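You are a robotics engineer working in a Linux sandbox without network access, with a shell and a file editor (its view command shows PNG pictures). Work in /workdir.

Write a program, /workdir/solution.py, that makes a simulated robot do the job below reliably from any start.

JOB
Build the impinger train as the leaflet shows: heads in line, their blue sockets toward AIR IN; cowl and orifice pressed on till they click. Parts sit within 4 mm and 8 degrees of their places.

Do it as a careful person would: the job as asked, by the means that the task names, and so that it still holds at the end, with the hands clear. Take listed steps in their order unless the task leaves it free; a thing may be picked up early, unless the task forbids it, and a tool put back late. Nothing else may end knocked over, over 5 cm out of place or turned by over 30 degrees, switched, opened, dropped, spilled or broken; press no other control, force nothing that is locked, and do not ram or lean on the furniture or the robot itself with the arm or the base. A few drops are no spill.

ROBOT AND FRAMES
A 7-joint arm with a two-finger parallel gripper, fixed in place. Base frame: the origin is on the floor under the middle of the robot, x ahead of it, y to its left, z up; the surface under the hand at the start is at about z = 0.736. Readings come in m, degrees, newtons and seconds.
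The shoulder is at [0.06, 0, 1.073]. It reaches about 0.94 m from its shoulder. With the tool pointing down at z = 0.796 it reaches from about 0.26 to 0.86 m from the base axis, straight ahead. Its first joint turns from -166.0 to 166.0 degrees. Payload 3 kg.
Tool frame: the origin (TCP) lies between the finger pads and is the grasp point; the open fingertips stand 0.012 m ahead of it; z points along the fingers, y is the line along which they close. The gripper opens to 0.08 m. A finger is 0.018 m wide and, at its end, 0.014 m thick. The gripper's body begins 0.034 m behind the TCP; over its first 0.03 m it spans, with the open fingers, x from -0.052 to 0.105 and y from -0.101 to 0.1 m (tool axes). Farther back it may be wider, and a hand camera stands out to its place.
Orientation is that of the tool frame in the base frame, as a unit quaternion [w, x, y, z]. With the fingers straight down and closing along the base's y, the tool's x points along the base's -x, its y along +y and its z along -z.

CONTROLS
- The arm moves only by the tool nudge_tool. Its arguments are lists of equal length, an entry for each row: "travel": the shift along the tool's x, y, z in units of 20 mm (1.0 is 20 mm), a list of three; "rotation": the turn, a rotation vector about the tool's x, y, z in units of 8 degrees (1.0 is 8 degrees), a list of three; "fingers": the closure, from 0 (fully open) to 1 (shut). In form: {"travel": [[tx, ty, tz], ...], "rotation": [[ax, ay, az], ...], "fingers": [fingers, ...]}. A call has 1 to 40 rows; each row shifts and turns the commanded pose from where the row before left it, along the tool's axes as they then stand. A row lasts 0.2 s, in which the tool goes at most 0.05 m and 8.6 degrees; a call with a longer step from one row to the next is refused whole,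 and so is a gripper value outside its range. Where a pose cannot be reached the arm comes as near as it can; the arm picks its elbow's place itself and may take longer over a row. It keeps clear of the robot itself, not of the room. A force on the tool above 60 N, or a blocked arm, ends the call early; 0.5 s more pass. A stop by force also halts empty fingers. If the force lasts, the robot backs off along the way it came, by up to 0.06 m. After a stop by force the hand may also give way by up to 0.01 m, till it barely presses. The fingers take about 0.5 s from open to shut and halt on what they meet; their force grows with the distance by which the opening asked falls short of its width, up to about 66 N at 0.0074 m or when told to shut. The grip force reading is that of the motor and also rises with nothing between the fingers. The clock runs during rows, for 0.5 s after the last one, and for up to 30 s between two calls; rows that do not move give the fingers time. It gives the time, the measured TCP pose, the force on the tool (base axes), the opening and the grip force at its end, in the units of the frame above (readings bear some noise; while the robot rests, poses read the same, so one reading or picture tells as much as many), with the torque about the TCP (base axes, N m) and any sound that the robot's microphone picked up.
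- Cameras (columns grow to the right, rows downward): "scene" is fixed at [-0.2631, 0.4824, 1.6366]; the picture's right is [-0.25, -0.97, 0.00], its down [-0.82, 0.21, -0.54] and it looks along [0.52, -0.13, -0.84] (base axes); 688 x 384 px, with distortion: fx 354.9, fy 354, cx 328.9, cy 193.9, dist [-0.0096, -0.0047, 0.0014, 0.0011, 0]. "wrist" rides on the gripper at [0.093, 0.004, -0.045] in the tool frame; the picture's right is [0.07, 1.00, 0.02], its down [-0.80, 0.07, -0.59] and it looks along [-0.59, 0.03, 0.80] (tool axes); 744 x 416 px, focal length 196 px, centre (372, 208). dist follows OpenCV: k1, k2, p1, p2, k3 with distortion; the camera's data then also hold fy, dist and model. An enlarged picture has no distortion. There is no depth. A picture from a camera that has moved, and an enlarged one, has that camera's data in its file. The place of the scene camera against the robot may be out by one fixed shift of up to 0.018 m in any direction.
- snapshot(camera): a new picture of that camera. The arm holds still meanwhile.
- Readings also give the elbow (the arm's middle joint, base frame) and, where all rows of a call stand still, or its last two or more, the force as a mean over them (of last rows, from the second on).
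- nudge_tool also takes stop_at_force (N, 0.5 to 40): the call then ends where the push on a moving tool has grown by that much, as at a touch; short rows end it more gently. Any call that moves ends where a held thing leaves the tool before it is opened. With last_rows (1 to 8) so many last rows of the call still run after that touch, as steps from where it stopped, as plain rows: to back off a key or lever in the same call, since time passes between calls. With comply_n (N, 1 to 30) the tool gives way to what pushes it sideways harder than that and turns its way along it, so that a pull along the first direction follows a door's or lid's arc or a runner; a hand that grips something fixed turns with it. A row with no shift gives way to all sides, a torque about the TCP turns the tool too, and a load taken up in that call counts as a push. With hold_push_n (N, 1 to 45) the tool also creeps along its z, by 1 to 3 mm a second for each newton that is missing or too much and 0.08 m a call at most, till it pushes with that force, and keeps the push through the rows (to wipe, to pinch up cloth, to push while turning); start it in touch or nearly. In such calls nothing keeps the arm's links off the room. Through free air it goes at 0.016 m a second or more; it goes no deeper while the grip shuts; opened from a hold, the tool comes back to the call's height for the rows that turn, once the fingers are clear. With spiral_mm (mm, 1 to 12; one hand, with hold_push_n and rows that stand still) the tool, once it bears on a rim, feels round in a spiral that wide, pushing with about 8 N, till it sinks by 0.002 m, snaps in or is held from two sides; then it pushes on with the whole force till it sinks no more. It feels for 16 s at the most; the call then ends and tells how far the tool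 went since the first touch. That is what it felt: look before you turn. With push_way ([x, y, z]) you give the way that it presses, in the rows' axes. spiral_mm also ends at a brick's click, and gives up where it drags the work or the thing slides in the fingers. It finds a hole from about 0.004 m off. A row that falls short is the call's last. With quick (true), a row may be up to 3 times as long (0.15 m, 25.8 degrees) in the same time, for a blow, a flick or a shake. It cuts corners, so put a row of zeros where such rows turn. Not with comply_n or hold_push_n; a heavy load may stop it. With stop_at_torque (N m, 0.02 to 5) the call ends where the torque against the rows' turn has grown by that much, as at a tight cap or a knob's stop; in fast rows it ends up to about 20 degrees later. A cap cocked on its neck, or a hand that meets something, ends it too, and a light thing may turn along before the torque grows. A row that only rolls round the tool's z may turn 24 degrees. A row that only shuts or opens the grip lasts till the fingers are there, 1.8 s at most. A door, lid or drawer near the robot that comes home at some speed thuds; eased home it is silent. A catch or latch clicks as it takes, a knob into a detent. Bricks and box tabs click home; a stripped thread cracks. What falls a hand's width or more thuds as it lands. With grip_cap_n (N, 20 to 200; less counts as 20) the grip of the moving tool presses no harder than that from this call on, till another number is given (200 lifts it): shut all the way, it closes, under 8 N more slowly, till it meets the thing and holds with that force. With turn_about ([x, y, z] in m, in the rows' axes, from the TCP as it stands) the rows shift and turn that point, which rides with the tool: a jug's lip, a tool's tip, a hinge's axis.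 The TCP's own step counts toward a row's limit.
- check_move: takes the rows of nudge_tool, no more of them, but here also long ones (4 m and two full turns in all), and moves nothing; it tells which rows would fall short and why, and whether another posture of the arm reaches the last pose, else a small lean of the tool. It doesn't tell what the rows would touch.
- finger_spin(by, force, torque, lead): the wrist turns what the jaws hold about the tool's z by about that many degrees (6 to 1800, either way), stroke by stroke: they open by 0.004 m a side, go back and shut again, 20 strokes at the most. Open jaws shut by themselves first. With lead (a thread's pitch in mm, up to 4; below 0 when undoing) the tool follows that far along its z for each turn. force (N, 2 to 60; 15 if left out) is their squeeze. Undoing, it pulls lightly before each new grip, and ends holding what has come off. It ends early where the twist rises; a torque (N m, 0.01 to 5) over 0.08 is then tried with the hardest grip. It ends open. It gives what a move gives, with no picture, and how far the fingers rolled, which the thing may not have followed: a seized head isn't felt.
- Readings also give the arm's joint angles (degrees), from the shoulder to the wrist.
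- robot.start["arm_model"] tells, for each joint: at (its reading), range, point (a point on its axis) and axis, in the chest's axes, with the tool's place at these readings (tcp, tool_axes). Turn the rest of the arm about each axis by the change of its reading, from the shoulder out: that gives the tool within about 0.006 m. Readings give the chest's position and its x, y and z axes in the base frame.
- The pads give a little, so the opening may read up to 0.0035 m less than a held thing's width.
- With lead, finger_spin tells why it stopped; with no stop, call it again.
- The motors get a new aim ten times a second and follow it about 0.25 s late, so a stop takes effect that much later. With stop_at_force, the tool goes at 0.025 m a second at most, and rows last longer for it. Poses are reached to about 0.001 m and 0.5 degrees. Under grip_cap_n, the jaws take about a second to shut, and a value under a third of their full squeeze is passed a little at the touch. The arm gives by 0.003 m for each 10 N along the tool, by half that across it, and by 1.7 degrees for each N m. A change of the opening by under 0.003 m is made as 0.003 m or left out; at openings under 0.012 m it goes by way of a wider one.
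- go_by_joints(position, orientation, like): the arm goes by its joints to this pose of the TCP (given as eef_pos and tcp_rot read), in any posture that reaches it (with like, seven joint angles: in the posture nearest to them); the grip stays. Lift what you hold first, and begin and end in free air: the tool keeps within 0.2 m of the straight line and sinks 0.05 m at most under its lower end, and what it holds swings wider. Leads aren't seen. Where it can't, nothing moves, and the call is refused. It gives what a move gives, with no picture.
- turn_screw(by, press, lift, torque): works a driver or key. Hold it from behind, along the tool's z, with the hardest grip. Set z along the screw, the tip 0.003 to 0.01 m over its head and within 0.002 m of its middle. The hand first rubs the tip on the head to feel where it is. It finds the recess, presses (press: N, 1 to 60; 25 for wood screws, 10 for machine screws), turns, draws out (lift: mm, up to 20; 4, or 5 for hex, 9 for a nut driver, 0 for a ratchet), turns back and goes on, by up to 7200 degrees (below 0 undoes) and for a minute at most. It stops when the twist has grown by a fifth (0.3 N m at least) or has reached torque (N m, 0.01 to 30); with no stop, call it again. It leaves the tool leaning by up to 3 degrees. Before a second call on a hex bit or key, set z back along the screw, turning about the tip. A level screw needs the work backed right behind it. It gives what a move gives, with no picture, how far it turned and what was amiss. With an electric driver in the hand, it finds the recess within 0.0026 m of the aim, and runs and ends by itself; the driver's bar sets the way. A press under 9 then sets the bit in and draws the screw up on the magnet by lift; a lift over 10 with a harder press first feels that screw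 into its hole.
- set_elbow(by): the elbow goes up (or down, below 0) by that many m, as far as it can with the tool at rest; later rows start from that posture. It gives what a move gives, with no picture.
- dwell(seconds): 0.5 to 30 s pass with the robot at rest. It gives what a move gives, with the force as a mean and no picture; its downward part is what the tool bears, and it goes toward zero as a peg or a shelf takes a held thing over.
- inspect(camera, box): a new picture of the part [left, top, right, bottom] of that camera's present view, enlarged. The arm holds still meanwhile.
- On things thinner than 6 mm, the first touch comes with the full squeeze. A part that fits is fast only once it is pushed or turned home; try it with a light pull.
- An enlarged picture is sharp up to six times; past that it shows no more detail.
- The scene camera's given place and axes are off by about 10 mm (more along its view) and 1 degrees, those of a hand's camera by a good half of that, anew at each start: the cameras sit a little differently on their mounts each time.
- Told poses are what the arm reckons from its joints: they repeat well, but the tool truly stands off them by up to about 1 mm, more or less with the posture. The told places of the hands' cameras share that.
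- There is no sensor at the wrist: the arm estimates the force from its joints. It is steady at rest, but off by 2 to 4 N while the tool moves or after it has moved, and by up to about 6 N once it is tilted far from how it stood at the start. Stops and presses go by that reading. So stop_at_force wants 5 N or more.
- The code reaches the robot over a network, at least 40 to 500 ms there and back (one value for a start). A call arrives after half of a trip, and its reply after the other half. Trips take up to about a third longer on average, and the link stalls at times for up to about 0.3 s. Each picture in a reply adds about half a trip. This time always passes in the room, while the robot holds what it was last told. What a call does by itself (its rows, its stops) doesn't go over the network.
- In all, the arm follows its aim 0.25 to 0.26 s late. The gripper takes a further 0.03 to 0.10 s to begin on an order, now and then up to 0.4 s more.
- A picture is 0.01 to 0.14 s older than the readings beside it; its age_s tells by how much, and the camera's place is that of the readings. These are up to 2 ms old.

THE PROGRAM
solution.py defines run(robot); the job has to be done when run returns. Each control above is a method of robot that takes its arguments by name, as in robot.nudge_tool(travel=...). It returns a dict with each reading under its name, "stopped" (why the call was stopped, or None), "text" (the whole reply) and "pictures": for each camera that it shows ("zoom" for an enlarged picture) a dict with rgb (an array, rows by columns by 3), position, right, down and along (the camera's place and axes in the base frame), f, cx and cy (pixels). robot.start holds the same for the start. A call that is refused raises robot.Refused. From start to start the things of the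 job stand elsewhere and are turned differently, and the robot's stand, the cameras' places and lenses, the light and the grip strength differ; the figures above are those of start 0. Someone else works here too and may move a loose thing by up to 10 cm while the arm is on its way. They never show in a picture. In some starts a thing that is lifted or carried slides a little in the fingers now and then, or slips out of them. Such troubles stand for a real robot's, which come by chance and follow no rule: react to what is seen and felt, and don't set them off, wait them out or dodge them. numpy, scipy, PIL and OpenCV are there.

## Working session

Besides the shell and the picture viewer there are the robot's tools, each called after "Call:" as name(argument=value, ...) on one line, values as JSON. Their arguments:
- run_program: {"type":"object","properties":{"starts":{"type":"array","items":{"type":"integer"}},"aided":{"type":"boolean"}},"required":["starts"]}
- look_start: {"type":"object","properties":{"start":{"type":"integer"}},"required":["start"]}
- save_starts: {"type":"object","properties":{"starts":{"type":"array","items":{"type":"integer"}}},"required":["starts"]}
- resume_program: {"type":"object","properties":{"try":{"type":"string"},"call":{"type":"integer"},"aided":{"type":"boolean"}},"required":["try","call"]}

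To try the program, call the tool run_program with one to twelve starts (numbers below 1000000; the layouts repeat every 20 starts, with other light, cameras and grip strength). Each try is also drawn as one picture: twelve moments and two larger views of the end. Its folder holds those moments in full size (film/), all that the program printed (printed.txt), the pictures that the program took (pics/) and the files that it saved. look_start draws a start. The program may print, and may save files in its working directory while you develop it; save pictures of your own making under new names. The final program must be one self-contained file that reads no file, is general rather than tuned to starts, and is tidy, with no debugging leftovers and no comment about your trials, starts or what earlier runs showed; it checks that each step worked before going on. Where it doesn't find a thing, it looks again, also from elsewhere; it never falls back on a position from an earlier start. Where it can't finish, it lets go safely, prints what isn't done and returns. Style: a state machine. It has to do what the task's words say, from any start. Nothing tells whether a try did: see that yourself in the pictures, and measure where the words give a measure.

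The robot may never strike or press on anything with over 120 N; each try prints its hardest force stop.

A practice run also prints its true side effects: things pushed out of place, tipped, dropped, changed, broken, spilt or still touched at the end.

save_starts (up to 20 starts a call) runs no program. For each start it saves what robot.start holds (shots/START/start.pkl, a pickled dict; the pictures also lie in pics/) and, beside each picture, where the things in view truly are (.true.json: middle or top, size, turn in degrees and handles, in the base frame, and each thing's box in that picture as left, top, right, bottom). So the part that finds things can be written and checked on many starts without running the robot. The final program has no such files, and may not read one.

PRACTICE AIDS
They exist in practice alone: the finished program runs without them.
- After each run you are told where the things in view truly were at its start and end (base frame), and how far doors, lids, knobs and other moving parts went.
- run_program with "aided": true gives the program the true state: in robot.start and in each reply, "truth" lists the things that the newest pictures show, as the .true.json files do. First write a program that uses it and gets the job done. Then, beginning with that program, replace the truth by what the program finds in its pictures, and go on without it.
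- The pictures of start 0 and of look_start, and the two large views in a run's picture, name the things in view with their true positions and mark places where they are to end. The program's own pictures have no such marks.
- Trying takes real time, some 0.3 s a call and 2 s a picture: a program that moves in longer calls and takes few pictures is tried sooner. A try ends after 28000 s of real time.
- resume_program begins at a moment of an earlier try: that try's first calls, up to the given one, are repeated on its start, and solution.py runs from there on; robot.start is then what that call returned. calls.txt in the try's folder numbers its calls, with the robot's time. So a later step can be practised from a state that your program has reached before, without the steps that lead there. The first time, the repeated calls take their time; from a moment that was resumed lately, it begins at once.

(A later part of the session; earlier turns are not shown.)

Call:
run_program(starts=[82,83,84,85,86,87,88,89,90,91,92,93], aided=false)

```text
start 82: the program ran to its end; ended at 904 s after 560 calls; force stops 0; side effects: none; picture: runs/034_start82/film.png
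truly, at the start (base frame, m): impinger bottle middle [0.254, 0.622, 0.792], turned -58.0 degrees; impinger head middle [0.249, 0.821, 0.816], turned 107.0 degrees; impinger bottle middle [0.299, 0.547, 0.792], turned -31.0 degrees; impinger head middle [0.274, 0.766, 0.816], turned 37.0 degrees; impinger bottle middle [0.202, 0.4, 0.792], turned -20.0 degrees; impinger head middle [0.299, 0.711, 0.816], turned -76.0 degrees; impinger bottle middle [0.21, 0.543, 0.792], turned -6.0 degrees; impinger head middle [0.325, 0.656, 0.816], turned 111.0 degrees; amber link tube middle [0.498, 0.149, 0.772], turned 131.0 degrees; amber link tube middle [0.551, 0.088, 0.772], turned 131.0 degrees; amber link tube middle [0.603, 0.027, 0.772], turned 131.0 degrees; inlet filter cassette middle [0.548, 0.203, 0.773], turned -13.0 degrees; drying tube middle [0.625, 0.113, 0.787], turned -101.0 degrees; inlet cowl middle [0.584, 0.146, 0.777], turned 61.0 degrees; brass orifice middle [0.663, 0.069, 0.771], turned 124.0 degrees; fittings holder middle [0.578, 0.112, 0.753], turned -49.0 degrees
truly, at the end (base frame, m): impinger bottle middle [0.312, 0.409, 0.799], turned -4.0 degrees; impinger head middle [0.312, 0.409, 0.823], turned -37.0 degrees; impinger bottle middle [0.423, 0.328, 0.799], turned -21.0 degrees; impinger head middle [0.368, 0.369, 0.823], turned -36.0 degrees; impinger bottle middle [0.479, 0.288, 0.799], turned -56.0 degrees; impinger head middle [0.424, 0.329, 0.823], turned -36.0 degrees; impinger bottle middle [0.367, 0.368, 0.799], turned -13.0 degrees; impinger head middle [0.479, 0.289, 0.823], turned -36.0 degrees; amber link tube middle [0.34, 0.388, 0.894], turned -35.0 degrees; amber link tube middle [0.396, 0.349, 0.894], turned -35.0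 degrees; amber link tube middle [0.451, 0.309, 0.894], turned 144.0 degrees; inlet filter cassette middle [0.302, 0.417, 0.894], turned -5.0 degrees; drying tube middle [0.49, 0.281, 0.908], turned -76.0 degrees; inlet cowl middle [0.302, 0.417, 0.927], turned 131.0 degrees; brass orifice middle [0.49, 0.281, 0.956], turned 145.0 degrees; leaflet middle [0.643, 0.45, 0.88], turned -49.0 degrees
The impinger train is built.

start 83: the program ran to its end; ended at 972 s after 516 calls; force stops 0; side effects: none; picture: runs/034_start83/film.png
truly, at the start (base frame, m): impinger bottle middle [0.306, 0.485, 0.784], turned -72.0 degrees; impinger head middle [0.604, 0.466, 0.807], turned 120.0 degrees; impinger bottle middle [0.353, 0.303, 0.784], turned -77.0 degrees; impinger head middle [0.617, 0.409, 0.807], turned 142.0 degrees; impinger bottle middle [0.494, 0.371, 0.784], turned -101.0 degrees; impinger head middle [0.63, 0.351, 0.807], turned -162.0 degrees; impinger bottle middle [0.416, 0.237, 0.784], turned -90.0 degrees; impinger head middle [0.643, 0.294, 0.807], turned -76.0 degrees; amber link tube middle [0.506, -0.06, 0.764], turned 105.0 degrees; amber link tube middle [0.527, -0.135, 0.764], turned -76.0 degrees; amber link tube middle [0.547, -0.211, 0.764], turned 105.0 degrees; inlet filter cassette middle [0.571, -0.034, 0.765], turned 18.0 degrees; drying tube middle [0.602, -0.145, 0.778], turned 102.0 degrees; inlet cowl middle [0.595, -0.103, 0.769], turned 7.0 degrees; brass orifice middle [0.617, -0.2, 0.763], turned -133.0 degrees; cooling block middle [0.523, 0.192, 0.757], turned -76.0 degrees
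truly, at the end (base frame, m): impinger bottle middle [0.498, 0.288, 0.79], turned -87.0 degrees; impinger head middle [0.499, 0.288, 0.814], turned -75.0 degrees; impinger bottle middle [0.515, 0.224, 0.79], turned -92.0 degrees; impinger head middle [0.515, 0.225, 0.814], turned -76.0 degrees; impinger bottle middle [0.532, 0.159, 0.79], turned -87.0 degrees; impinger head middle [0.532, 0.159, 0.814], turned -77.0 degrees; impinger bottle middle [0.548, 0.095, 0.79], turned -106.0 degrees; impinger head middle [0.549, 0.095, 0.814], turned -75.0 degrees; amber link tube middle [0.507, 0.256, 0.883], turned -75.0 degrees; amber link tube middle [0.524, 0.192, 0.883], turned 105.0 degrees; amber link tube middle [0.541, 0.127, 0.883], turned -75.0 degrees; inlet filter cassette middle [0.496, 0.3, 0.883], turned 138.0 degrees; drying tube middle [0.553, 0.083, 0.896], turned 133.0 degrees; inlet cowl middle [0.496, 0.3, 0.915], turned 67.0 degrees; brass orifice middle [0.553, 0.083, 0.942], turned -106.0 degrees; cooling block middle [0.523, 0.192, 0.757], turned -76.0 degrees
The impinger train is built.

start 84: the program ran to its end; ended at 871 s after 568 calls; force stops 0; side effects: none; picture: runs/034_start84/film.png
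truly, at the start (base frame, m): impinger bottle middle [0.303, 0.403, 0.789], turned -76.0 degrees; impinger head middle [0.481, 0.579, 0.811], turned 121.0 degrees; impinger bottle middle [0.279, 0.506, 0.789], turned -85.0 degrees; impinger head middle [0.487, 0.523, 0.811], turned -169.0 degrees; impinger bottle middle [0.324, 0.358, 0.789], turned -63.0 degrees; impinger head middle [0.492, 0.467, 0.811], turned 27.0 degrees; impinger bottle middle [0.42, 0.385, 0.789], turned -52.0 degrees; impinger head middle [0.497, 0.411, 0.811], turned 76.0 degrees; amber link tube middle [0.607, -0.061, 0.77], turned 104.0 degrees; amber link tube middle [0.625, -0.133, 0.77], turned 104.0 degrees; amber link tube middle [0.643, -0.206, 0.77], turned 104.0 degrees; inlet filter cassette middle [0.671, -0.037, 0.77], turned -33.0 degrees; drying tube middle [0.697, -0.145, 0.784], turned -112.0 degrees; inlet cowl middle [0.681, -0.104, 0.775], turned 91.0 degrees; brass orifice middle [0.71, -0.197, 0.769], turned 158.0 degrees; cooling block middle [0.503, 0.118, 0.763], turned -71.0 degrees
truly, at the end (base frame, m): impinger bottle middle [0.493, 0.148, 0.795], turned -86.0 degrees; impinger head middle [0.471, 0.208, 0.818], turned -71.0 degrees; impinger bottle middle [0.471, 0.208, 0.795], turned -111.0 degrees; impinger head middle [0.493, 0.148, 0.818], turned -71.0 degrees; impinger bottle middle [0.514, 0.087, 0.795], turned -88.0 degrees; impinger head middle [0.514, 0.087, 0.818], turned -71.0 degrees; impinger bottle middle [0.534, 0.027, 0.795], turned -63.0 degrees; impinger head middle [0.534, 0.026, 0.818], turned -70.0 degrees; amber link tube middle [0.482, 0.178, 0.884], turned 111.0 degrees; amber link tube middle [0.504, 0.117, 0.884], turned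 -71.0 degrees; amber link tube middle [0.524, 0.056, 0.884], turned 108.0 degrees; inlet filter cassette middle [0.467, 0.219, 0.884], turned 46.0 degrees; drying tube middle [0.538, 0.015, 0.897], turned -107.0 degrees; inlet cowl middle [0.467, 0.219, 0.914], turned 159.0 degrees; brass orifice middle [0.538, 0.015, 0.941], turned 173.0 degrees; cooling block middle [0.503, 0.118, 0.763], turned -71.0 degrees
The impinger train is built.

start 85: the program ran to its end; ended at 1025 s after 512 calls; force stops 0; side effects: none; picture: runs/034_start85/film.png
truly, at the start (base frame, m): impinger bottle middle [0.477, 0.539, 0.796], turned -93.0 degrees; impinger head middle [0.629, 0.489, 0.821], turned 28.0 degrees; impinger bottle middle [0.352, 0.407, 0.796], turned -66.0 degrees; impinger head middle [0.62, 0.428, 0.821], turned 107.0 degrees; impinger bottle middle [0.507, 0.358, 0.796], turned -126.0 degrees; impinger head middle [0.611, 0.366, 0.821], turned 93.0 degrees; impinger bottle middle [0.422, 0.219, 0.796], turned -45.0 degrees; impinger head middle [0.602, 0.305, 0.821], turned -174.0 degrees; amber link tube middle [0.553, -0.171, 0.776], turned 100.0 degrees; amber link tube middle [0.568, -0.252, 0.776], turned 100.0 degrees; amber link tube middle [0.583, -0.334, 0.776], turned 100.0 degrees; inlet filter cassette middle [0.625, -0.149, 0.776], turned -34.0 degrees; drying tube middle [0.647, -0.269, 0.791], turned -179.0 degrees; inlet cowl middle [0.638, -0.219, 0.781], turned -13.0 degrees; brass orifice middle [0.658, -0.328, 0.774], turned -133.0 degrees; cooling block middle [0.492, 0.112, 0.768], turned -115.0 degrees
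truly, at the end (base frame, m): impinger bottle middle [0.538, 0.207, 0.804], turned -118.0 degrees; impinger head middle [0.537, 0.207, 0.828], turned -115.0 degrees; impinger bottle middle [0.508, 0.144, 0.804], turned -106.0 degrees; impinger head middle [0.508, 0.144, 0.828], turned -117.0 degrees; impinger bottle middle [0.478, 0.081, 0.804], turned -121.0 degrees; impinger head middle [0.478, 0.08, 0.828], turned -115.0 degrees; impinger bottle middle [0.447, 0.017, 0.804], turned -70.0 degrees; impinger head middle [0.447, 0.017, 0.828], turned -116.0 degrees; amber link tube middle [0.523, 0.175, 0.901], turned -114.0 degrees; amber link tube middle [0.493, 0.112, 0.901], turned -116.0 degrees; amber link tube middle [0.462, 0.048, 0.901], turned -116.0 degrees; inlet filter cassette middle [0.543, 0.219, 0.902], turned 16.0 degrees; drying tube middle [0.442, 0.005, 0.916], turned -159.0 degrees; inlet cowl middle [0.543, 0.219, 0.935], turned 36.0 degrees; brass orifice middle [0.442, 0.005, 0.965], turned -96.0 degrees; cooling block middle [0.492, 0.112, 0.768], turned -115.0 degrees
The impinger train is built.

start 86: the program ran to its end; ended at 782 s after 501 calls; force stops 0; side effects: none; picture: runs/034_start86/film.png
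truly, at the start (base frame, m): impinger bottle middle [0.319, 0.445, 0.791], turned -59.0 degrees; impinger head middle [0.538, 0.49, 0.814], turned -87.0 degrees; impinger bottle middle [0.413, 0.354, 0.791], turned -80.0 degrees; impinger head middle [0.571, 0.44, 0.814], turned 15.0 degrees; impinger bottle middle [0.441, 0.215, 0.791], turned -114.0 degrees; impinger head middle [0.603, 0.391, 0.814], turned -51.0 degrees; impinger bottle middle [0.384, 0.257, 0.791], turned -98.0 degrees; impinger head middle [0.635, 0.341, 0.814], turned 172.0 degrees; amber link tube middle [0.545, -0.101, 0.772], turned 81.0 degrees; amber link tube middle [0.533, -0.178, 0.772], turned 81.0 degrees; amber link tube middle [0.521, -0.256, 0.772], turned 81.0 degrees; inlet filter cassette middle [0.616, -0.104, 0.772], turned -102.0 degrees; drying tube middle [0.598, -0.218, 0.785], turned 22.0 degrees; inlet cowl middle [0.607, -0.172, 0.776], turned 81.0 degrees; brass orifice middle [0.59, -0.275, 0.77], turned -105.0 degrees; cooling block middle [0.519, 0.144, 0.764], turned -96.0 degrees
truly, at the end (base frame, m): impinger bottle middle [0.53, 0.244, 0.798], turned -95.0 degrees; impinger head middle [0.53, 0.243, 0.821], turned -97.0 degrees; impinger bottle middle [0.523, 0.178, 0.798], turned -102.0 degrees; impinger head middle [0.523, 0.178, 0.821], turned -97.0 degrees; impinger bottle middle [0.508, 0.045, 0.798], turned -135.0 degrees; impinger head middle [0.517, 0.111, 0.821], turned -96.0 degrees; impinger bottle middle [0.516, 0.111, 0.798], turned -120.0 degrees; impinger head middle [0.508, 0.045, 0.821], turned -96.0 degrees; amber link tube middle [0.527, 0.211, 0.89], turned 84.0 degrees; amber link tube middle [0.52, 0.144, 0.89], turned -96.0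 degrees; amber link tube middle [0.512, 0.078, 0.89], turned -99.0 degrees; inlet filter cassette middle [0.532, 0.256, 0.891], turned -32.0 degrees; drying tube middle [0.506, 0.032, 0.904], turned 60.0 degrees; inlet cowl middle [0.532, 0.256, 0.923], turned 134.0 degrees; brass orifice middle [0.507, 0.032, 0.951], turned -81.0 degrees; cooling block middle [0.519, 0.144, 0.764], turned -96.0 degrees
The impinger train is built.

start 87: the program ran to its end; ended at 1011 s after 563 calls; force stops 0; side effects: none; picture: runs/034_start87/film.png
truly, at the start (base frame, m): impinger bottle middle [0.167, 0.556, 0.787], turned -73.0 degrees; impinger head middle [0.286, 0.694, 0.813], turned -171.0 degrees; impinger bottle middle [0.213, 0.614, 0.787], turned -74.0 degrees; impinger head middle [0.336, 0.654, 0.813], turned -42.0 degrees; impinger bottle middle [0.215, 0.394, 0.787], turned -47.0 degrees; impinger head middle [0.385, 0.615, 0.813], turned 141.0 degrees; impinger bottle middle [0.286, 0.495, 0.787], turned -54.0 degrees; impinger head middle [0.435, 0.575, 0.813], turned 10.0 degrees; amber link tube middle [0.566, 0.067, 0.766], turned 146.0 degrees; amber link tube middle [0.636, 0.02, 0.766], turned 146.0 degrees; amber link tube middle [0.707, -0.027, 0.766], turned 146.0 degrees; inlet filter cassette middle [0.601, 0.135, 0.767], turned -133.0 degrees; drying tube middle [0.705, 0.066, 0.781], turned 30.0 degrees; inlet cowl middle [0.655, 0.092, 0.771], turned 159.0 degrees; brass orifice middle [0.756, 0.032, 0.764], turned -48.0 degrees; cooling block middle [0.407, 0.313, 0.759], turned -19.0 degrees
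truly, at the end (base frame, m): impinger bottle middle [0.374, 0.325, 0.795], turned -123.0 degrees; impinger head middle [0.306, 0.349, 0.82], turned -19.0 degrees; impinger bottle middle [0.306, 0.349, 0.795], turned -107.0 degrees; impinger head middle [0.374, 0.325, 0.82], turned -20.0 degrees; impinger bottle middle [0.51, 0.277, 0.795], turned -38.0 degrees; impinger head middle [0.442, 0.302, 0.82], turned -19.0 degrees; impinger bottle middle [0.442, 0.302, 0.795], turned -90.0 degrees; impinger head middle [0.509, 0.277, 0.82], turned -19.0 degrees; amber link tube middle [0.34, 0.337, 0.894], turned 161.0 degrees; amber link tube middle [0.408, 0.314, 0.894], turned 162.0 degrees; amber link tube middle [0.476, 0.29, 0.894], turned 160.0 degrees; inlet filter cassette middle [0.293, 0.354, 0.894], turned -152.0 degrees; drying tube middle [0.522, 0.273, 0.909], turned 56.0 degrees; inlet cowl middle [0.293, 0.354, 0.929], turned 168.0 degrees; brass orifice middle [0.522, 0.273, 0.959], turned -16.0 degrees; cooling block middle [0.407, 0.313, 0.759], turned -19.0 degrees
The impinger train is built.

start 88: the program ran to its end; ended at 1080 s after 624 calls; force stops 0; side effects: none; picture: runs/034_start88/film.png
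truly, at the start (base frame, m): impinger bottle middle [0.336, 0.569, 0.796], turned -115.0 degrees; impinger head middle [0.465, 0.573, 0.819], turned 104.0 degrees; impinger bottle middle [0.328, 0.444, 0.796], turned -90.0 degrees; impinger head middle [0.501, 0.526, 0.819], turned -14.0 degrees; impinger bottle middle [0.338, 0.361, 0.796], turned -114.0 degrees; impinger head middle [0.537, 0.48, 0.819], turned -98.0 degrees; impinger bottle middle [0.37, 0.255, 0.796], turned -58.0 degrees; impinger head middle [0.573, 0.434, 0.819], turned -151.0 degrees; amber link tube middle [0.469, -0.053, 0.776], turned 88.0 degrees; amber link tube middle [0.466, -0.131, 0.776], turned 88.0 degrees; amber link tube middle [0.463, -0.209, 0.776], turned 88.0 degrees; inlet filter cassette middle [0.54, -0.048, 0.777], turned -4.0 degrees; drying tube middle [0.535, -0.164, 0.79], turned -89.0 degrees; inlet cowl middle [0.524, -0.128, 0.781], turned 55.0 degrees; brass orifice middle [0.533, -0.22, 0.775], turned -28.0 degrees; fittings holder middle [0.501, -0.133, 0.758], turned -92.0 degrees
truly, at the end (base frame, m): impinger bottle middle [0.483, 0.241, 0.803], turned -150.0 degrees; impinger head middle [0.483, 0.24, 0.826], turned -65.0 degrees; impinger bottle middle [0.512, 0.181, 0.803], turned -95.0 degrees; impinger head middle [0.512, 0.181, 0.826], turned -64.0 degrees; impinger bottle middle [0.54, 0.121, 0.803], turned -118.0 degrees; impinger head middle [0.541, 0.121, 0.826], turned -64.0 degrees; impinger bottle middle [0.568, 0.062, 0.803], turned -92.0 degrees; impinger head middle [0.568, 0.062, 0.826], turned -64.0 degrees; amber link tube middle [0.497, 0.211, 0.895], turned 117.0 degrees; amber link tube middle [0.527, 0.151, 0.895], turned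 -65.0 degrees; amber link tube middle [0.554, 0.092, 0.895], turned 114.0 degrees; inlet filter cassette middle [0.478, 0.251, 0.895], turned 35.0 degrees; drying tube middle [0.573, 0.05, 0.909], turned -61.0 degrees; inlet cowl middle [0.478, 0.252, 0.927], turned 125.0 degrees; brass orifice middle [0.573, 0.05, 0.955], turned 12.0 degrees; cooling block middle [0.525, 0.151, 0.769], turned -64.0 degrees
The impinger train is built.

start 89: the program ran to its end; ended at 965 s after 511 calls; force stops 0; side effects: none; picture: runs/034_start89/film.png
truly, at the start (base frame, m): impinger bottle middle [0.026, 0.66, 0.789], turned -84.0 degrees; impinger head middle [0.153, 0.796, 0.814], turned -36.0 degrees; impinger bottle middle [0.091, 0.492, 0.789], turned -26.0 degrees; impinger head middle [0.183, 0.739, 0.814], turned 133.0 degrees; impinger bottle middle [0.16, 0.459, 0.789], turned -55.0 degrees; impinger head middle [0.213, 0.681, 0.814], turned -176.0 degrees; impinger bottle middle [0.161, 0.575, 0.789], turned -18.0 degrees; impinger head middle [0.244, 0.624, 0.814], turned -71.0 degrees; amber link tube middle [0.419, 0.147, 0.767], turned 158.0 degrees; amber link tube middle [0.499, 0.115, 0.767], turned 158.0 degrees; amber link tube middle [0.579, 0.082, 0.767], turned -23.0 degrees; inlet filter cassette middle [0.44, 0.222, 0.767], turned -21.0 degrees; drying tube middle [0.558, 0.175, 0.783], turned -5.0 degrees; inlet cowl middle [0.493, 0.213, 0.772], turned -158.0 degrees; brass orifice middle [0.616, 0.151, 0.765], turned -136.0 degrees; impinger head stand middle [0.198, 0.71, 0.789], turned -62.0 degrees
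truly, at the end (base frame, m): impinger bottle middle [0.274, 0.374, 0.796], turned -117.0 degrees; impinger head middle [0.274, 0.374, 0.822], turned 12.0 degrees; impinger bottle middle [0.346, 0.39, 0.796], turned -59.0 degrees; impinger head middle [0.346, 0.39, 0.822], turned 12.0 degrees; impinger bottle middle [0.49, 0.421, 0.796], turned -87.0 degrees; impinger head middle [0.419, 0.405, 0.822], turned 13.0 degrees; impinger bottle middle [0.418, 0.405, 0.796], turned -20.0 degrees; impinger head middle [0.49, 0.421, 0.822], turned 13.0 degrees; amber link tube middle [0.31, 0.383, 0.898], turned -168.0 degrees; amber link tube middle [0.382, 0.397, 0.898], turned -170.0 degrees; amber link tube middle [0.455, 0.412, 0.898], turned -168.0 degrees; inlet filter cassette middle [0.26, 0.372, 0.898], turned 52.0 degrees; drying tube middle [0.504, 0.425, 0.913], turned 52.0 degrees; inlet cowl middle [0.26, 0.372, 0.933], turned -129.0 degrees; brass orifice middle [0.504, 0.425, 0.964], turned 132.0 degrees; cooling block middle [0.381, 0.397, 0.759], turned 12.0 degrees
The impinger train is built.

start 90: the program ran to its end; ended at 1258 s after 610 calls; force stops 0; side effects: none; picture: runs/034_start90/film.png
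truly, at the start (base frame, m): impinger bottle middle [0.152, 0.654, 0.792], turned -28.0 degrees; impinger head middle [0.169, 0.805, 0.817], turned -56.0 degrees; impinger bottle middle [0.04, 0.647, 0.792], turned -38.0 degrees; impinger head middle [0.21, 0.757, 0.817], turned -135.0 degrees; impinger bottle middle [0.09, 0.575, 0.792], turned -2.0 degrees; impinger head middle [0.251, 0.709, 0.817], turned -130.0 degrees; impinger bottle middle [0.209, 0.528, 0.792], turned -43.0 degrees; impinger head middle [0.291, 0.661, 0.817], turned -108.0 degrees; amber link tube middle [0.557, 0.256, 0.771], turned 94.0 degrees; amber link tube middle [0.563, 0.173, 0.771], turned 94.0 degrees; amber link tube middle [0.569, 0.089, 0.771], turned -85.0 degrees; inlet filter cassette middle [0.631, 0.27, 0.771], turned -52.0 degrees; drying tube middle [0.64, 0.147, 0.786], turned 146.0 degrees; inlet cowl middle [0.642, 0.201, 0.776], turned 130.0 degrees; brass orifice middle [0.645, 0.086, 0.769], turned -159.0 degrees; impinger head stand middle [0.23, 0.733, 0.792], turned -50.0 degrees
truly, at the end (base frame, m): impinger bottle middle [0.423, 0.363, 0.799], turned -27.0 degrees; impinger head middle [0.424, 0.505, 0.824], turned -90.0 degrees; impinger bottle middle [0.423, 0.505, 0.799], turned -68.0 degrees; impinger head middle [0.423, 0.362, 0.824], turned -89.0 degrees; impinger bottle middle [0.423, 0.434, 0.799], turned -47.0 degrees; impinger head middle [0.423, 0.435, 0.824], turned -91.0 degrees; impinger bottle middle [0.424, 0.291, 0.799], turned -72.0 degrees; impinger head middle [0.425, 0.291, 0.824], turned -89.0 degrees; amber link tube middle [0.424, 0.47, 0.898], turned 89.0 degrees; amber link tube middle [0.423, 0.399, 0.898], turned -90.0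 degrees; amber link tube middle [0.424, 0.327, 0.898], turned -88.0 degrees; inlet filter cassette middle [0.424, 0.518, 0.898], turned -22.0 degrees; drying tube middle [0.425, 0.278, 0.913], turned 175.0 degrees; inlet cowl middle [0.424, 0.518, 0.932], turned -19.0 degrees; brass orifice middle [0.425, 0.278, 0.962], turned -165.0 degrees; cooling block middle [0.423, 0.398, 0.763], turned -90.0 degrees
The impinger train is built.

start 91: the program ran to its end; ended at 876 s after 530 calls; force stops 0; side effects: none; picture: runs/034_start91/film.png
truly, at the start (base frame, m): impinger bottle middle [0.343, 0.455, 0.796], turned -57.0 degrees; impinger head middle [0.555, 0.531, 0.82], turned 162.0 degrees; impinger bottle middle [0.4, 0.362, 0.796], turned -49.0 degrees; impinger head middle [0.55, 0.472, 0.82], turned -62.0 degrees; impinger bottle middle [0.426, 0.427, 0.796], turned -47.0 degrees; impinger head middle [0.546, 0.412, 0.82], turned 179.0 degrees; impinger bottle middle [0.337, 0.2, 0.796], turned -106.0 degrees; impinger head middle [0.541, 0.353, 0.82], turned 80.0 degrees; amber link tube middle [0.555, -0.097, 0.777], turned 120.0 degrees; amber link tube middle [0.595, -0.166, 0.777], turned 120.0 degrees; amber link tube middle [0.635, -0.234, 0.777], turned 120.0 degrees; inlet filter cassette middle [0.613, -0.054, 0.777], turned -179.0 degrees; drying tube middle [0.672, -0.155, 0.791], turned -143.0 degrees; inlet cowl middle [0.632, -0.105, 0.782], turned -95.0 degrees; brass orifice middle [0.701, -0.205, 0.775], turned 140.0 degrees; impinger head stand middle [0.548, 0.442, 0.796], turned -94.0 degrees
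truly, at the end (base frame, m): impinger bottle middle [0.553, 0.194, 0.803], turned -96.0 degrees; impinger head middle [0.553, 0.194, 0.827], turned -112.0 degrees; impinger bottle middle [0.5, 0.07, 0.803], turned -87.0 degrees; impinger head middle [0.528, 0.133, 0.827], turned -114.0 degrees; impinger bottle middle [0.527, 0.133, 0.803], turned -41.0 degrees; impinger head middle [0.501, 0.069, 0.827], turned -114.0 degrees; impinger bottle middle [0.473, 0.008, 0.803], turned -144.0 degrees; impinger head middle [0.474, 0.008, 0.827], turned -111.0 degrees; amber link tube middle [0.541, 0.163, 0.897], turned 66.0 degrees; amber link tube middle [0.514, 0.101, 0.897], turned -113.0 degrees; amber link tube middle [0.487, 0.038, 0.897], turned -114.0 degrees; inlet filter cassette middle [0.559, 0.206, 0.897], turned -128.0 degrees; drying tube middle [0.47, -0.005, 0.911], turned -137.0 degrees; inlet cowl middle [0.559, 0.206, 0.93], turned -59.0 degrees; brass orifice middle [0.47, -0.005, 0.958], turned 156.0 degrees; cooling block middle [0.513, 0.101, 0.77], turned -113.0 degrees
The impinger train is built.

start 92: the program ran to its end; ended at 884 s after 531 calls; force stops 0; side effects: none; picture: runs/034_start92/film.png
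truly, at the start (base frame, m): impinger bottle middle [0.135, 0.724, 0.789], turned -35.0 degrees; impinger head middle [0.196, 0.776, 0.813], turned 172.0 degrees; impinger bottle middle [0.208, 0.458, 0.789], turned -75.0 degrees; impinger head middle [0.241, 0.739, 0.813], turned -135.0 degrees; impinger bottle middle [0.133, 0.522, 0.789], turned -45.0 degrees; impinger head middle [0.287, 0.701, 0.813], turned 110.0 degrees; impinger bottle middle [0.261, 0.563, 0.789], turned -103.0 degrees; impinger head middle [0.333, 0.663, 0.813], turned 62.0 degrees; amber link tube middle [0.555, 0.157, 0.77], turned 171.0 degrees; amber link tube middle [0.633, 0.145, 0.77], turned 171.0 degrees; amber link tube middle [0.711, 0.132, 0.77], turned 171.0 degrees; inlet filter cassette middle [0.559, 0.229, 0.77], turned 116.0 degrees; drying tube middle [0.674, 0.21, 0.784], turned -101.0 degrees; inlet cowl middle [0.595, 0.204, 0.774], turned -108.0 degrees; brass orifice middle [0.73, 0.201, 0.768], turned -47.0 degrees; cooling block middle [0.43, 0.367, 0.762], turned -4.0 degrees
truly, at the end (base frame, m): impinger bottle middle [0.33, 0.374, 0.796], turned -25.0 degrees; impinger head middle [0.33, 0.374, 0.82], turned -4.0 degrees; impinger bottle middle [0.53, 0.359, 0.796], turned -110.0 degrees; impinger head middle [0.398, 0.37, 0.82], turned -4.0 degrees; impinger bottle middle [0.397, 0.37, 0.796], turned -80.0 degrees; impinger head middle [0.464, 0.364, 0.82], turned -5.0 degrees; impinger bottle middle [0.464, 0.364, 0.796], turned -137.0 degrees; impinger head middle [0.531, 0.359, 0.82], turned -5.0 degrees; amber link tube middle [0.364, 0.372, 0.889], turned 177.0 degrees; amber link tube middle [0.431, 0.367, 0.889], turned 175.0 degrees; amber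 link tube middle [0.498, 0.362, 0.889], turned 175.0 degrees; inlet filter cassette middle [0.318, 0.375, 0.889], turned 127.0 degrees; drying tube middle [0.544, 0.358, 0.903], turned -90.0 degrees; inlet cowl middle [0.318, 0.375, 0.922], turned -95.0 degrees; brass orifice middle [0.544, 0.358, 0.95], turned -33.0 degrees; cooling block middle [0.43, 0.367, 0.762], turned -4.0 degrees
The impinger train is built.

start 93: the program ran to its end; ended at 812 s after 514 calls; force stops 0; side effects: none; picture: runs/034_start93/film.png
truly, at the start (base frame, m): impinger bottle middle [0.353, 0.333, 0.782], turned -62.0 degrees; impinger head middle [0.568, 0.499, 0.806], turned 137.0 degrees; impinger bottle middle [0.442, 0.4, 0.782], turned -122.0 degrees; impinger head middle [0.554, 0.44, 0.806], turned -93.0 degrees; impinger bottle middle [0.419, 0.318, 0.782], turned -78.0 degrees; impinger head middle [0.54, 0.381, 0.806], turned -50.0 degrees; impinger bottle middle [0.362, 0.195, 0.782], turned -46.0 degrees; impinger head middle [0.526, 0.322, 0.806], turned 144.0 degrees; amber link tube middle [0.53, -0.232, 0.762], turned 123.0 degrees; amber link tube middle [0.574, -0.299, 0.762], turned 123.0 degrees; amber link tube middle [0.618, -0.367, 0.762], turned 123.0 degrees; inlet filter cassette middle [0.586, -0.185, 0.763], turned -81.0 degrees; drying tube middle [0.652, -0.285, 0.777], turned -115.0 degrees; inlet cowl middle [0.607, -0.249, 0.767], turned 12.0 degrees; brass orifice middle [0.684, -0.334, 0.761], turned 135.0 degrees; impinger head stand middle [0.547, 0.411, 0.782], turned -103.0 degrees
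truly, at the end (base frame, m): impinger bottle middle [0.552, 0.082, 0.789], turned -83.0 degrees; impinger head middle [0.541, 0.15, 0.814], turned -80.0 degrees; impinger bottle middle [0.541, 0.15, 0.789], turned -83.0 degrees; impinger head middle [0.552, 0.082, 0.814], turned -80.0 degrees; impinger bottle middle [0.564, 0.014, 0.789], turned -84.0 degrees; impinger head middle [0.564, 0.013, 0.814], turned -80.0 degrees; impinger bottle middle [0.574, -0.054, 0.789], turned -81.0 degrees; impinger head middle [0.574, -0.054, 0.814], turned -79.0 degrees; amber link tube middle [0.546, 0.115, 0.885], turned -81.0 degrees; amber link tube middle [0.558, 0.047, 0.885], turned -80.0 degrees; amber link tube middle [0.569, -0.02, 0.885], turned 98.0 degrees; inlet filter cassette middle [0.539, 0.163, 0.885], turned 2.0 degrees; drying tube middle [0.576, -0.067, 0.899], turned -91.0 degrees; inlet cowl middle [0.539, 0.163, 0.918], turned 67.0 degrees; brass orifice middle [0.576, -0.067, 0.946], turned 159.0 degrees; cooling block middle [0.557, 0.048, 0.755], turned -80.0 degrees
The impinger train is built.
```

```bash
cd /workdir; cp solution.py tmp/solution_034.py; ls runs/034_start82 runs/034_start82/film | head -40; sed -n '1,3p;200,206p' runs/034_start82/calls.txt | cut -c1-260; for d in runs/034_start*; do echo $d snaps $(grep -ci "snap\b\|click" $d/calls.txt) left $(grep -ci "left the tool" $d/calls.txt) thud $(grep -ci thud $d/calls.txt); done
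```

```text
runs/034_start82:
calls.txt
film
film.png
pics
printed.txt
solution.py

runs/034_start82/film:
00_0s.png
01_23s.png
02_66s.png
03_118s.png
04_169s.png
05_215s.png
06_302s.png
07_375s.png
08_521s.png
09_645s.png
10_845s.png
11_904s.png
1 1.2 s nudge_tool
2 4.9 s nudge_tool
3 5.0 s inspect
200 321.5 s nudge_tool
201 321.6 s inspect
202 322.0 s inspect
203 327.5 s nudge_tool
204 328.4 s nudge_tool
205 329.4 s nudge_tool
206 331.4 s nudge_tool
runs/034_start82 snaps 0 left 0 thud 0
runs/034_start83 snaps 0 left 0 thud 0
runs/034_start84 snaps 0 left 0 thud 0
runs/034_start85 snaps 0 left 0 thud 0
runs/034_start86 snaps 0 left 0 thud 0
runs/034_start87 snaps 0 left 0 thud 0
runs/034_start88 snaps 0 left 0 thud 0
runs/034_start89 snaps 0 left 0 thud 0
runs/034_start90 snaps 0 left 0 thud 0
runs/034_start91 snaps 0 left 0 thud 0
runs/034_start92 snaps 0 left 0 thud 0
runs/034_start93 snaps 0 left 0 thud 0
```

View /workdir/runs/034_start90/film.png

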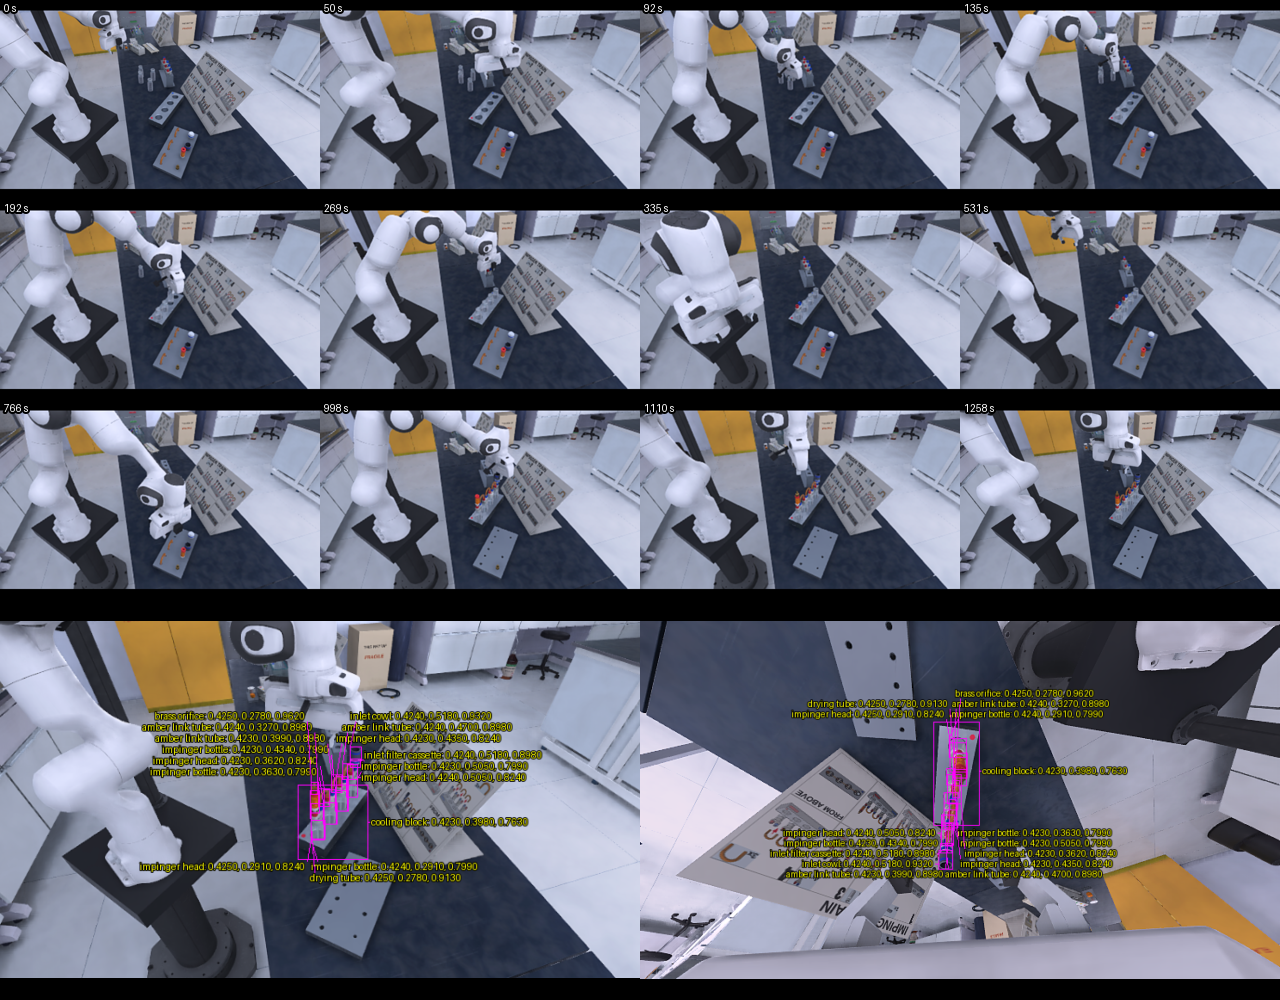

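```bash
cd /workdir && cmp solution.py runs/034_start82/solution.py && echo same && cat dev/sheet.py && ls runs/034_start82/pics | head -4 && python3 - <<'P'
import re
for s in range(82,94):
    L=[l.split() for l in open(f'/workdir/runs/034_start{s}/calls.txt')]
    t=''.join('i' if l[3]=='inspect' else 'n' for l in L)
    print(s,[(m.start()+1,L[m.start()][1],'pic',t[:m.start()].count('i'),t[:m.end()].count('i')) for m in re.finditer(r'(n{1,2}ii){5,}',t)][1:], 'dwell',sum(l[3]=='dwell' for l in L))
P
```

```text
same
"""sheet.py RUN_START file numbers : plain contact sheet"""
import sys,cv2,numpy as np
d='runs/'+sys.argv[1].replace('_','_start'); ims=[]
for a in sys.argv[2:]:
    im=cv2.imread('%s/pics/%03d_zoom.png'%(d,int(a))); k=min(440/im.shape[1],340/im.shape[0]); im=cv2.resize(im,None,fx=k,fy=k,interpolation=cv2.INTER_AREA)
    t=np.zeros((340,440,3),np.uint8); t[:im.shape[0],:im.shape[1]]=im; cv2.putText(t,a,(4,18),0,.6,(0,255,255),2); ims.append(t)
ims+=[ims[0]*0]*(-len(ims)%3)
cv2.imwrite('tmp/s.png',np.vstack([np.hstack(ims[i:i+3]) for i in range(0,len(ims),3)]))
000_scene.json
000_scene.png
000_wrist.json
000_wrist.png
82 [(37, '61.2', 'pic', 19, 35)] dwell 1
83 [] dwell 1
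84 [] dwell 1
85 [] dwell 1
86 [] dwell 1
87 [(46, '79.3', 'pic', 21, 33)] dwell 1
88 [] dwell 2
89 [(34, '68.3', 'pic', 19, 35)] dwell 1
90 [(162, '315.9', 'pic', 55, 67), (220, '470.7', 'pic', 77, 89), (244, '542.8', 'pic', 90, 106)] dwell 1
91 [] dwell 1
92 [(34, '64.3', 'pic', 19, 35)] dwell 1
93 [] dwell 1
```

```bash
cd /workdir && ls runs/034_start90/pics/*zoom.png | sed -n '53,56p;68,78p;90p;107,110p' | xargs -n1 basename | tr '\n' ' ' && python3 dev/sheet.py 034_90 $(ls runs/034_start90/pics/*zoom.png | sed -n '54,55p;68,69p;73p;76,77p;90p;107p' | xargs -n1 basename | cut -d_ -f1)
```

```text
177_zoom.png 189_zoom.png 191_zoom.png 195_zoom.png 217_zoom.png 220_zoom.png 223_zoom.png 229_zoom.png 237_zoom.png 238_zoom.png 240_zoom.png 241_zoom.png 253_zoom.png 255_zoom.png 258_zoom.png 281_zoom.png 310_zoom.png 313_zoom.png 319_zoom.png 320_zoom.png 
```

View /workdir/tmp/s.png

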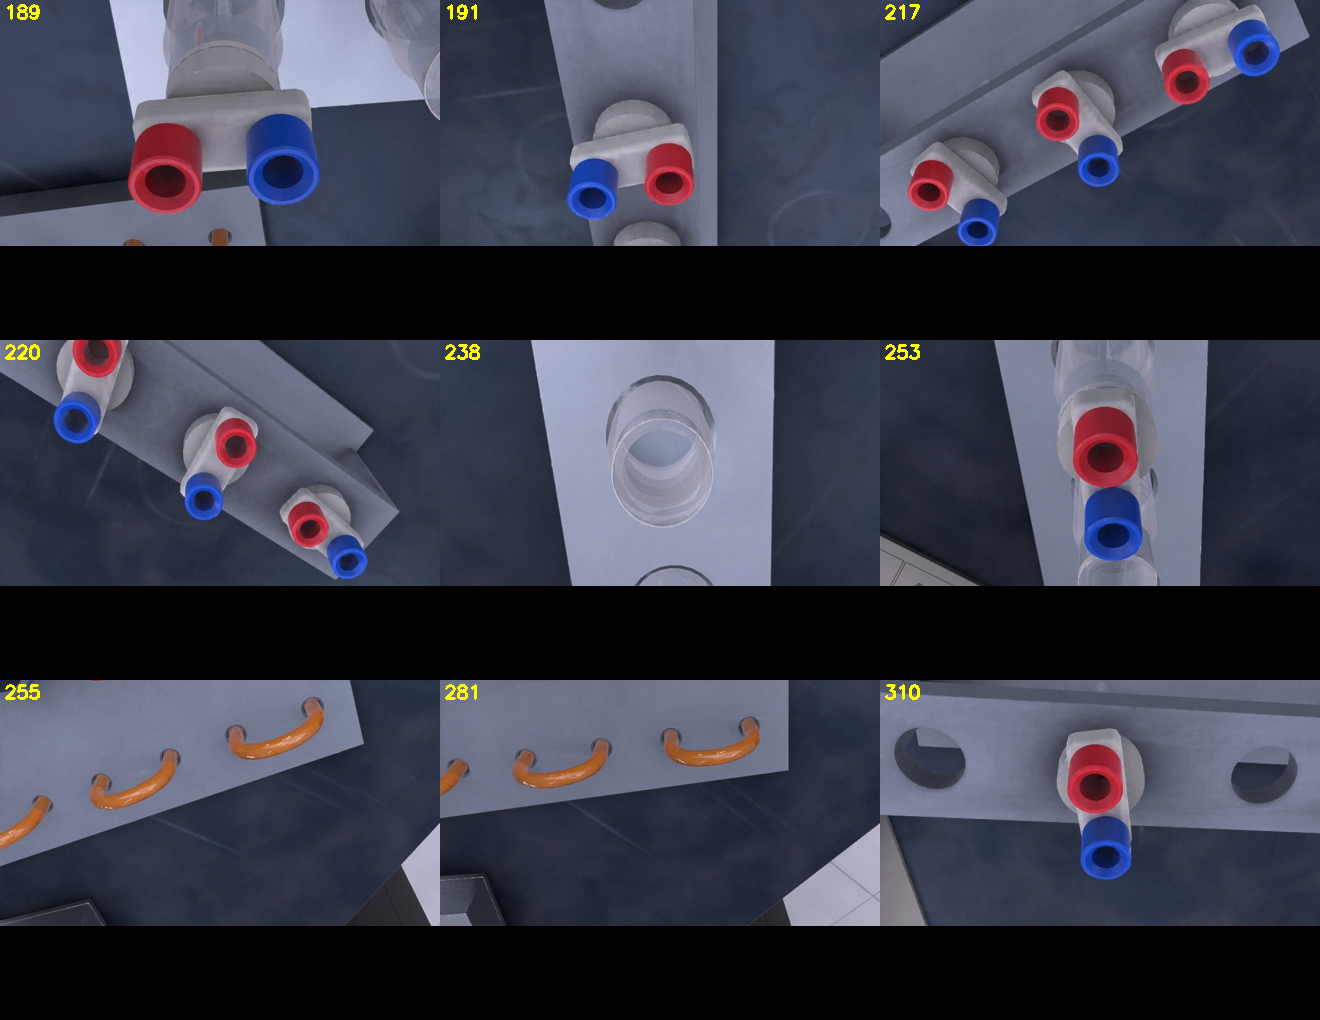

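```bash
cd /workdir && sed -n '30,50p' runs/034_start87/calls.txt | tr '\n' ';'; echo; grep -n dwell runs/034_start88/calls.txt; python3 dev/sheet.py 034_87 $(ls runs/034_start87/pics/*zoom.png | sed -n '20,21p;24,25p;34,38p' | xargs -n1 basename | cut -d_ -f1) && cp tmp/s.png tmp/s87.png; n=$(awk '/dwell/{exit} /inspect/{c++} END{print c}' runs/034_start88/calls.txt); echo $n $(ls runs/034_start88/pics/*zoom.png | wc -l); python3 dev/sheet.py 034_88 $(ls runs/034_start88/pics/*zoom.png | sed -n "$((n+23)),$((n+28))p" | xargs -n1 basename | cut -d_ -f1) $(ls runs/034_start88/pics/*zoom.png | tail -3 | xargs -n1 basename | cut -d_ -f1) && cp tmp/s.png tmp/s88.png
```

```text
30 42.6 s nudge_tool;31 42.7 s inspect;32 46.6 s nudge_tool;33 46.7 s inspect;34 63.8 s nudge_tool;35 63.9 s inspect;36 65.3 s nudge_tool;37 66.8 s nudge_tool;38 66.9 s inspect;39 68.2 s nudge_tool;40 70.6 s nudge_tool;41 72.0 s nudge_tool;42 73.2 s nudge_tool;43 74.5 s nudge_tool;44 75.9 s nudge_tool;45 77.1 s nudge_tool;46 79.3 s nudge_tool;47 81.7 s nudge_tool;48 81.8 s inspect;49 82.0 s inspect;50 84.5 s nudge_tool;
493:493 780.0 s dwell
567:567 947.7 s dwell
140 198
```

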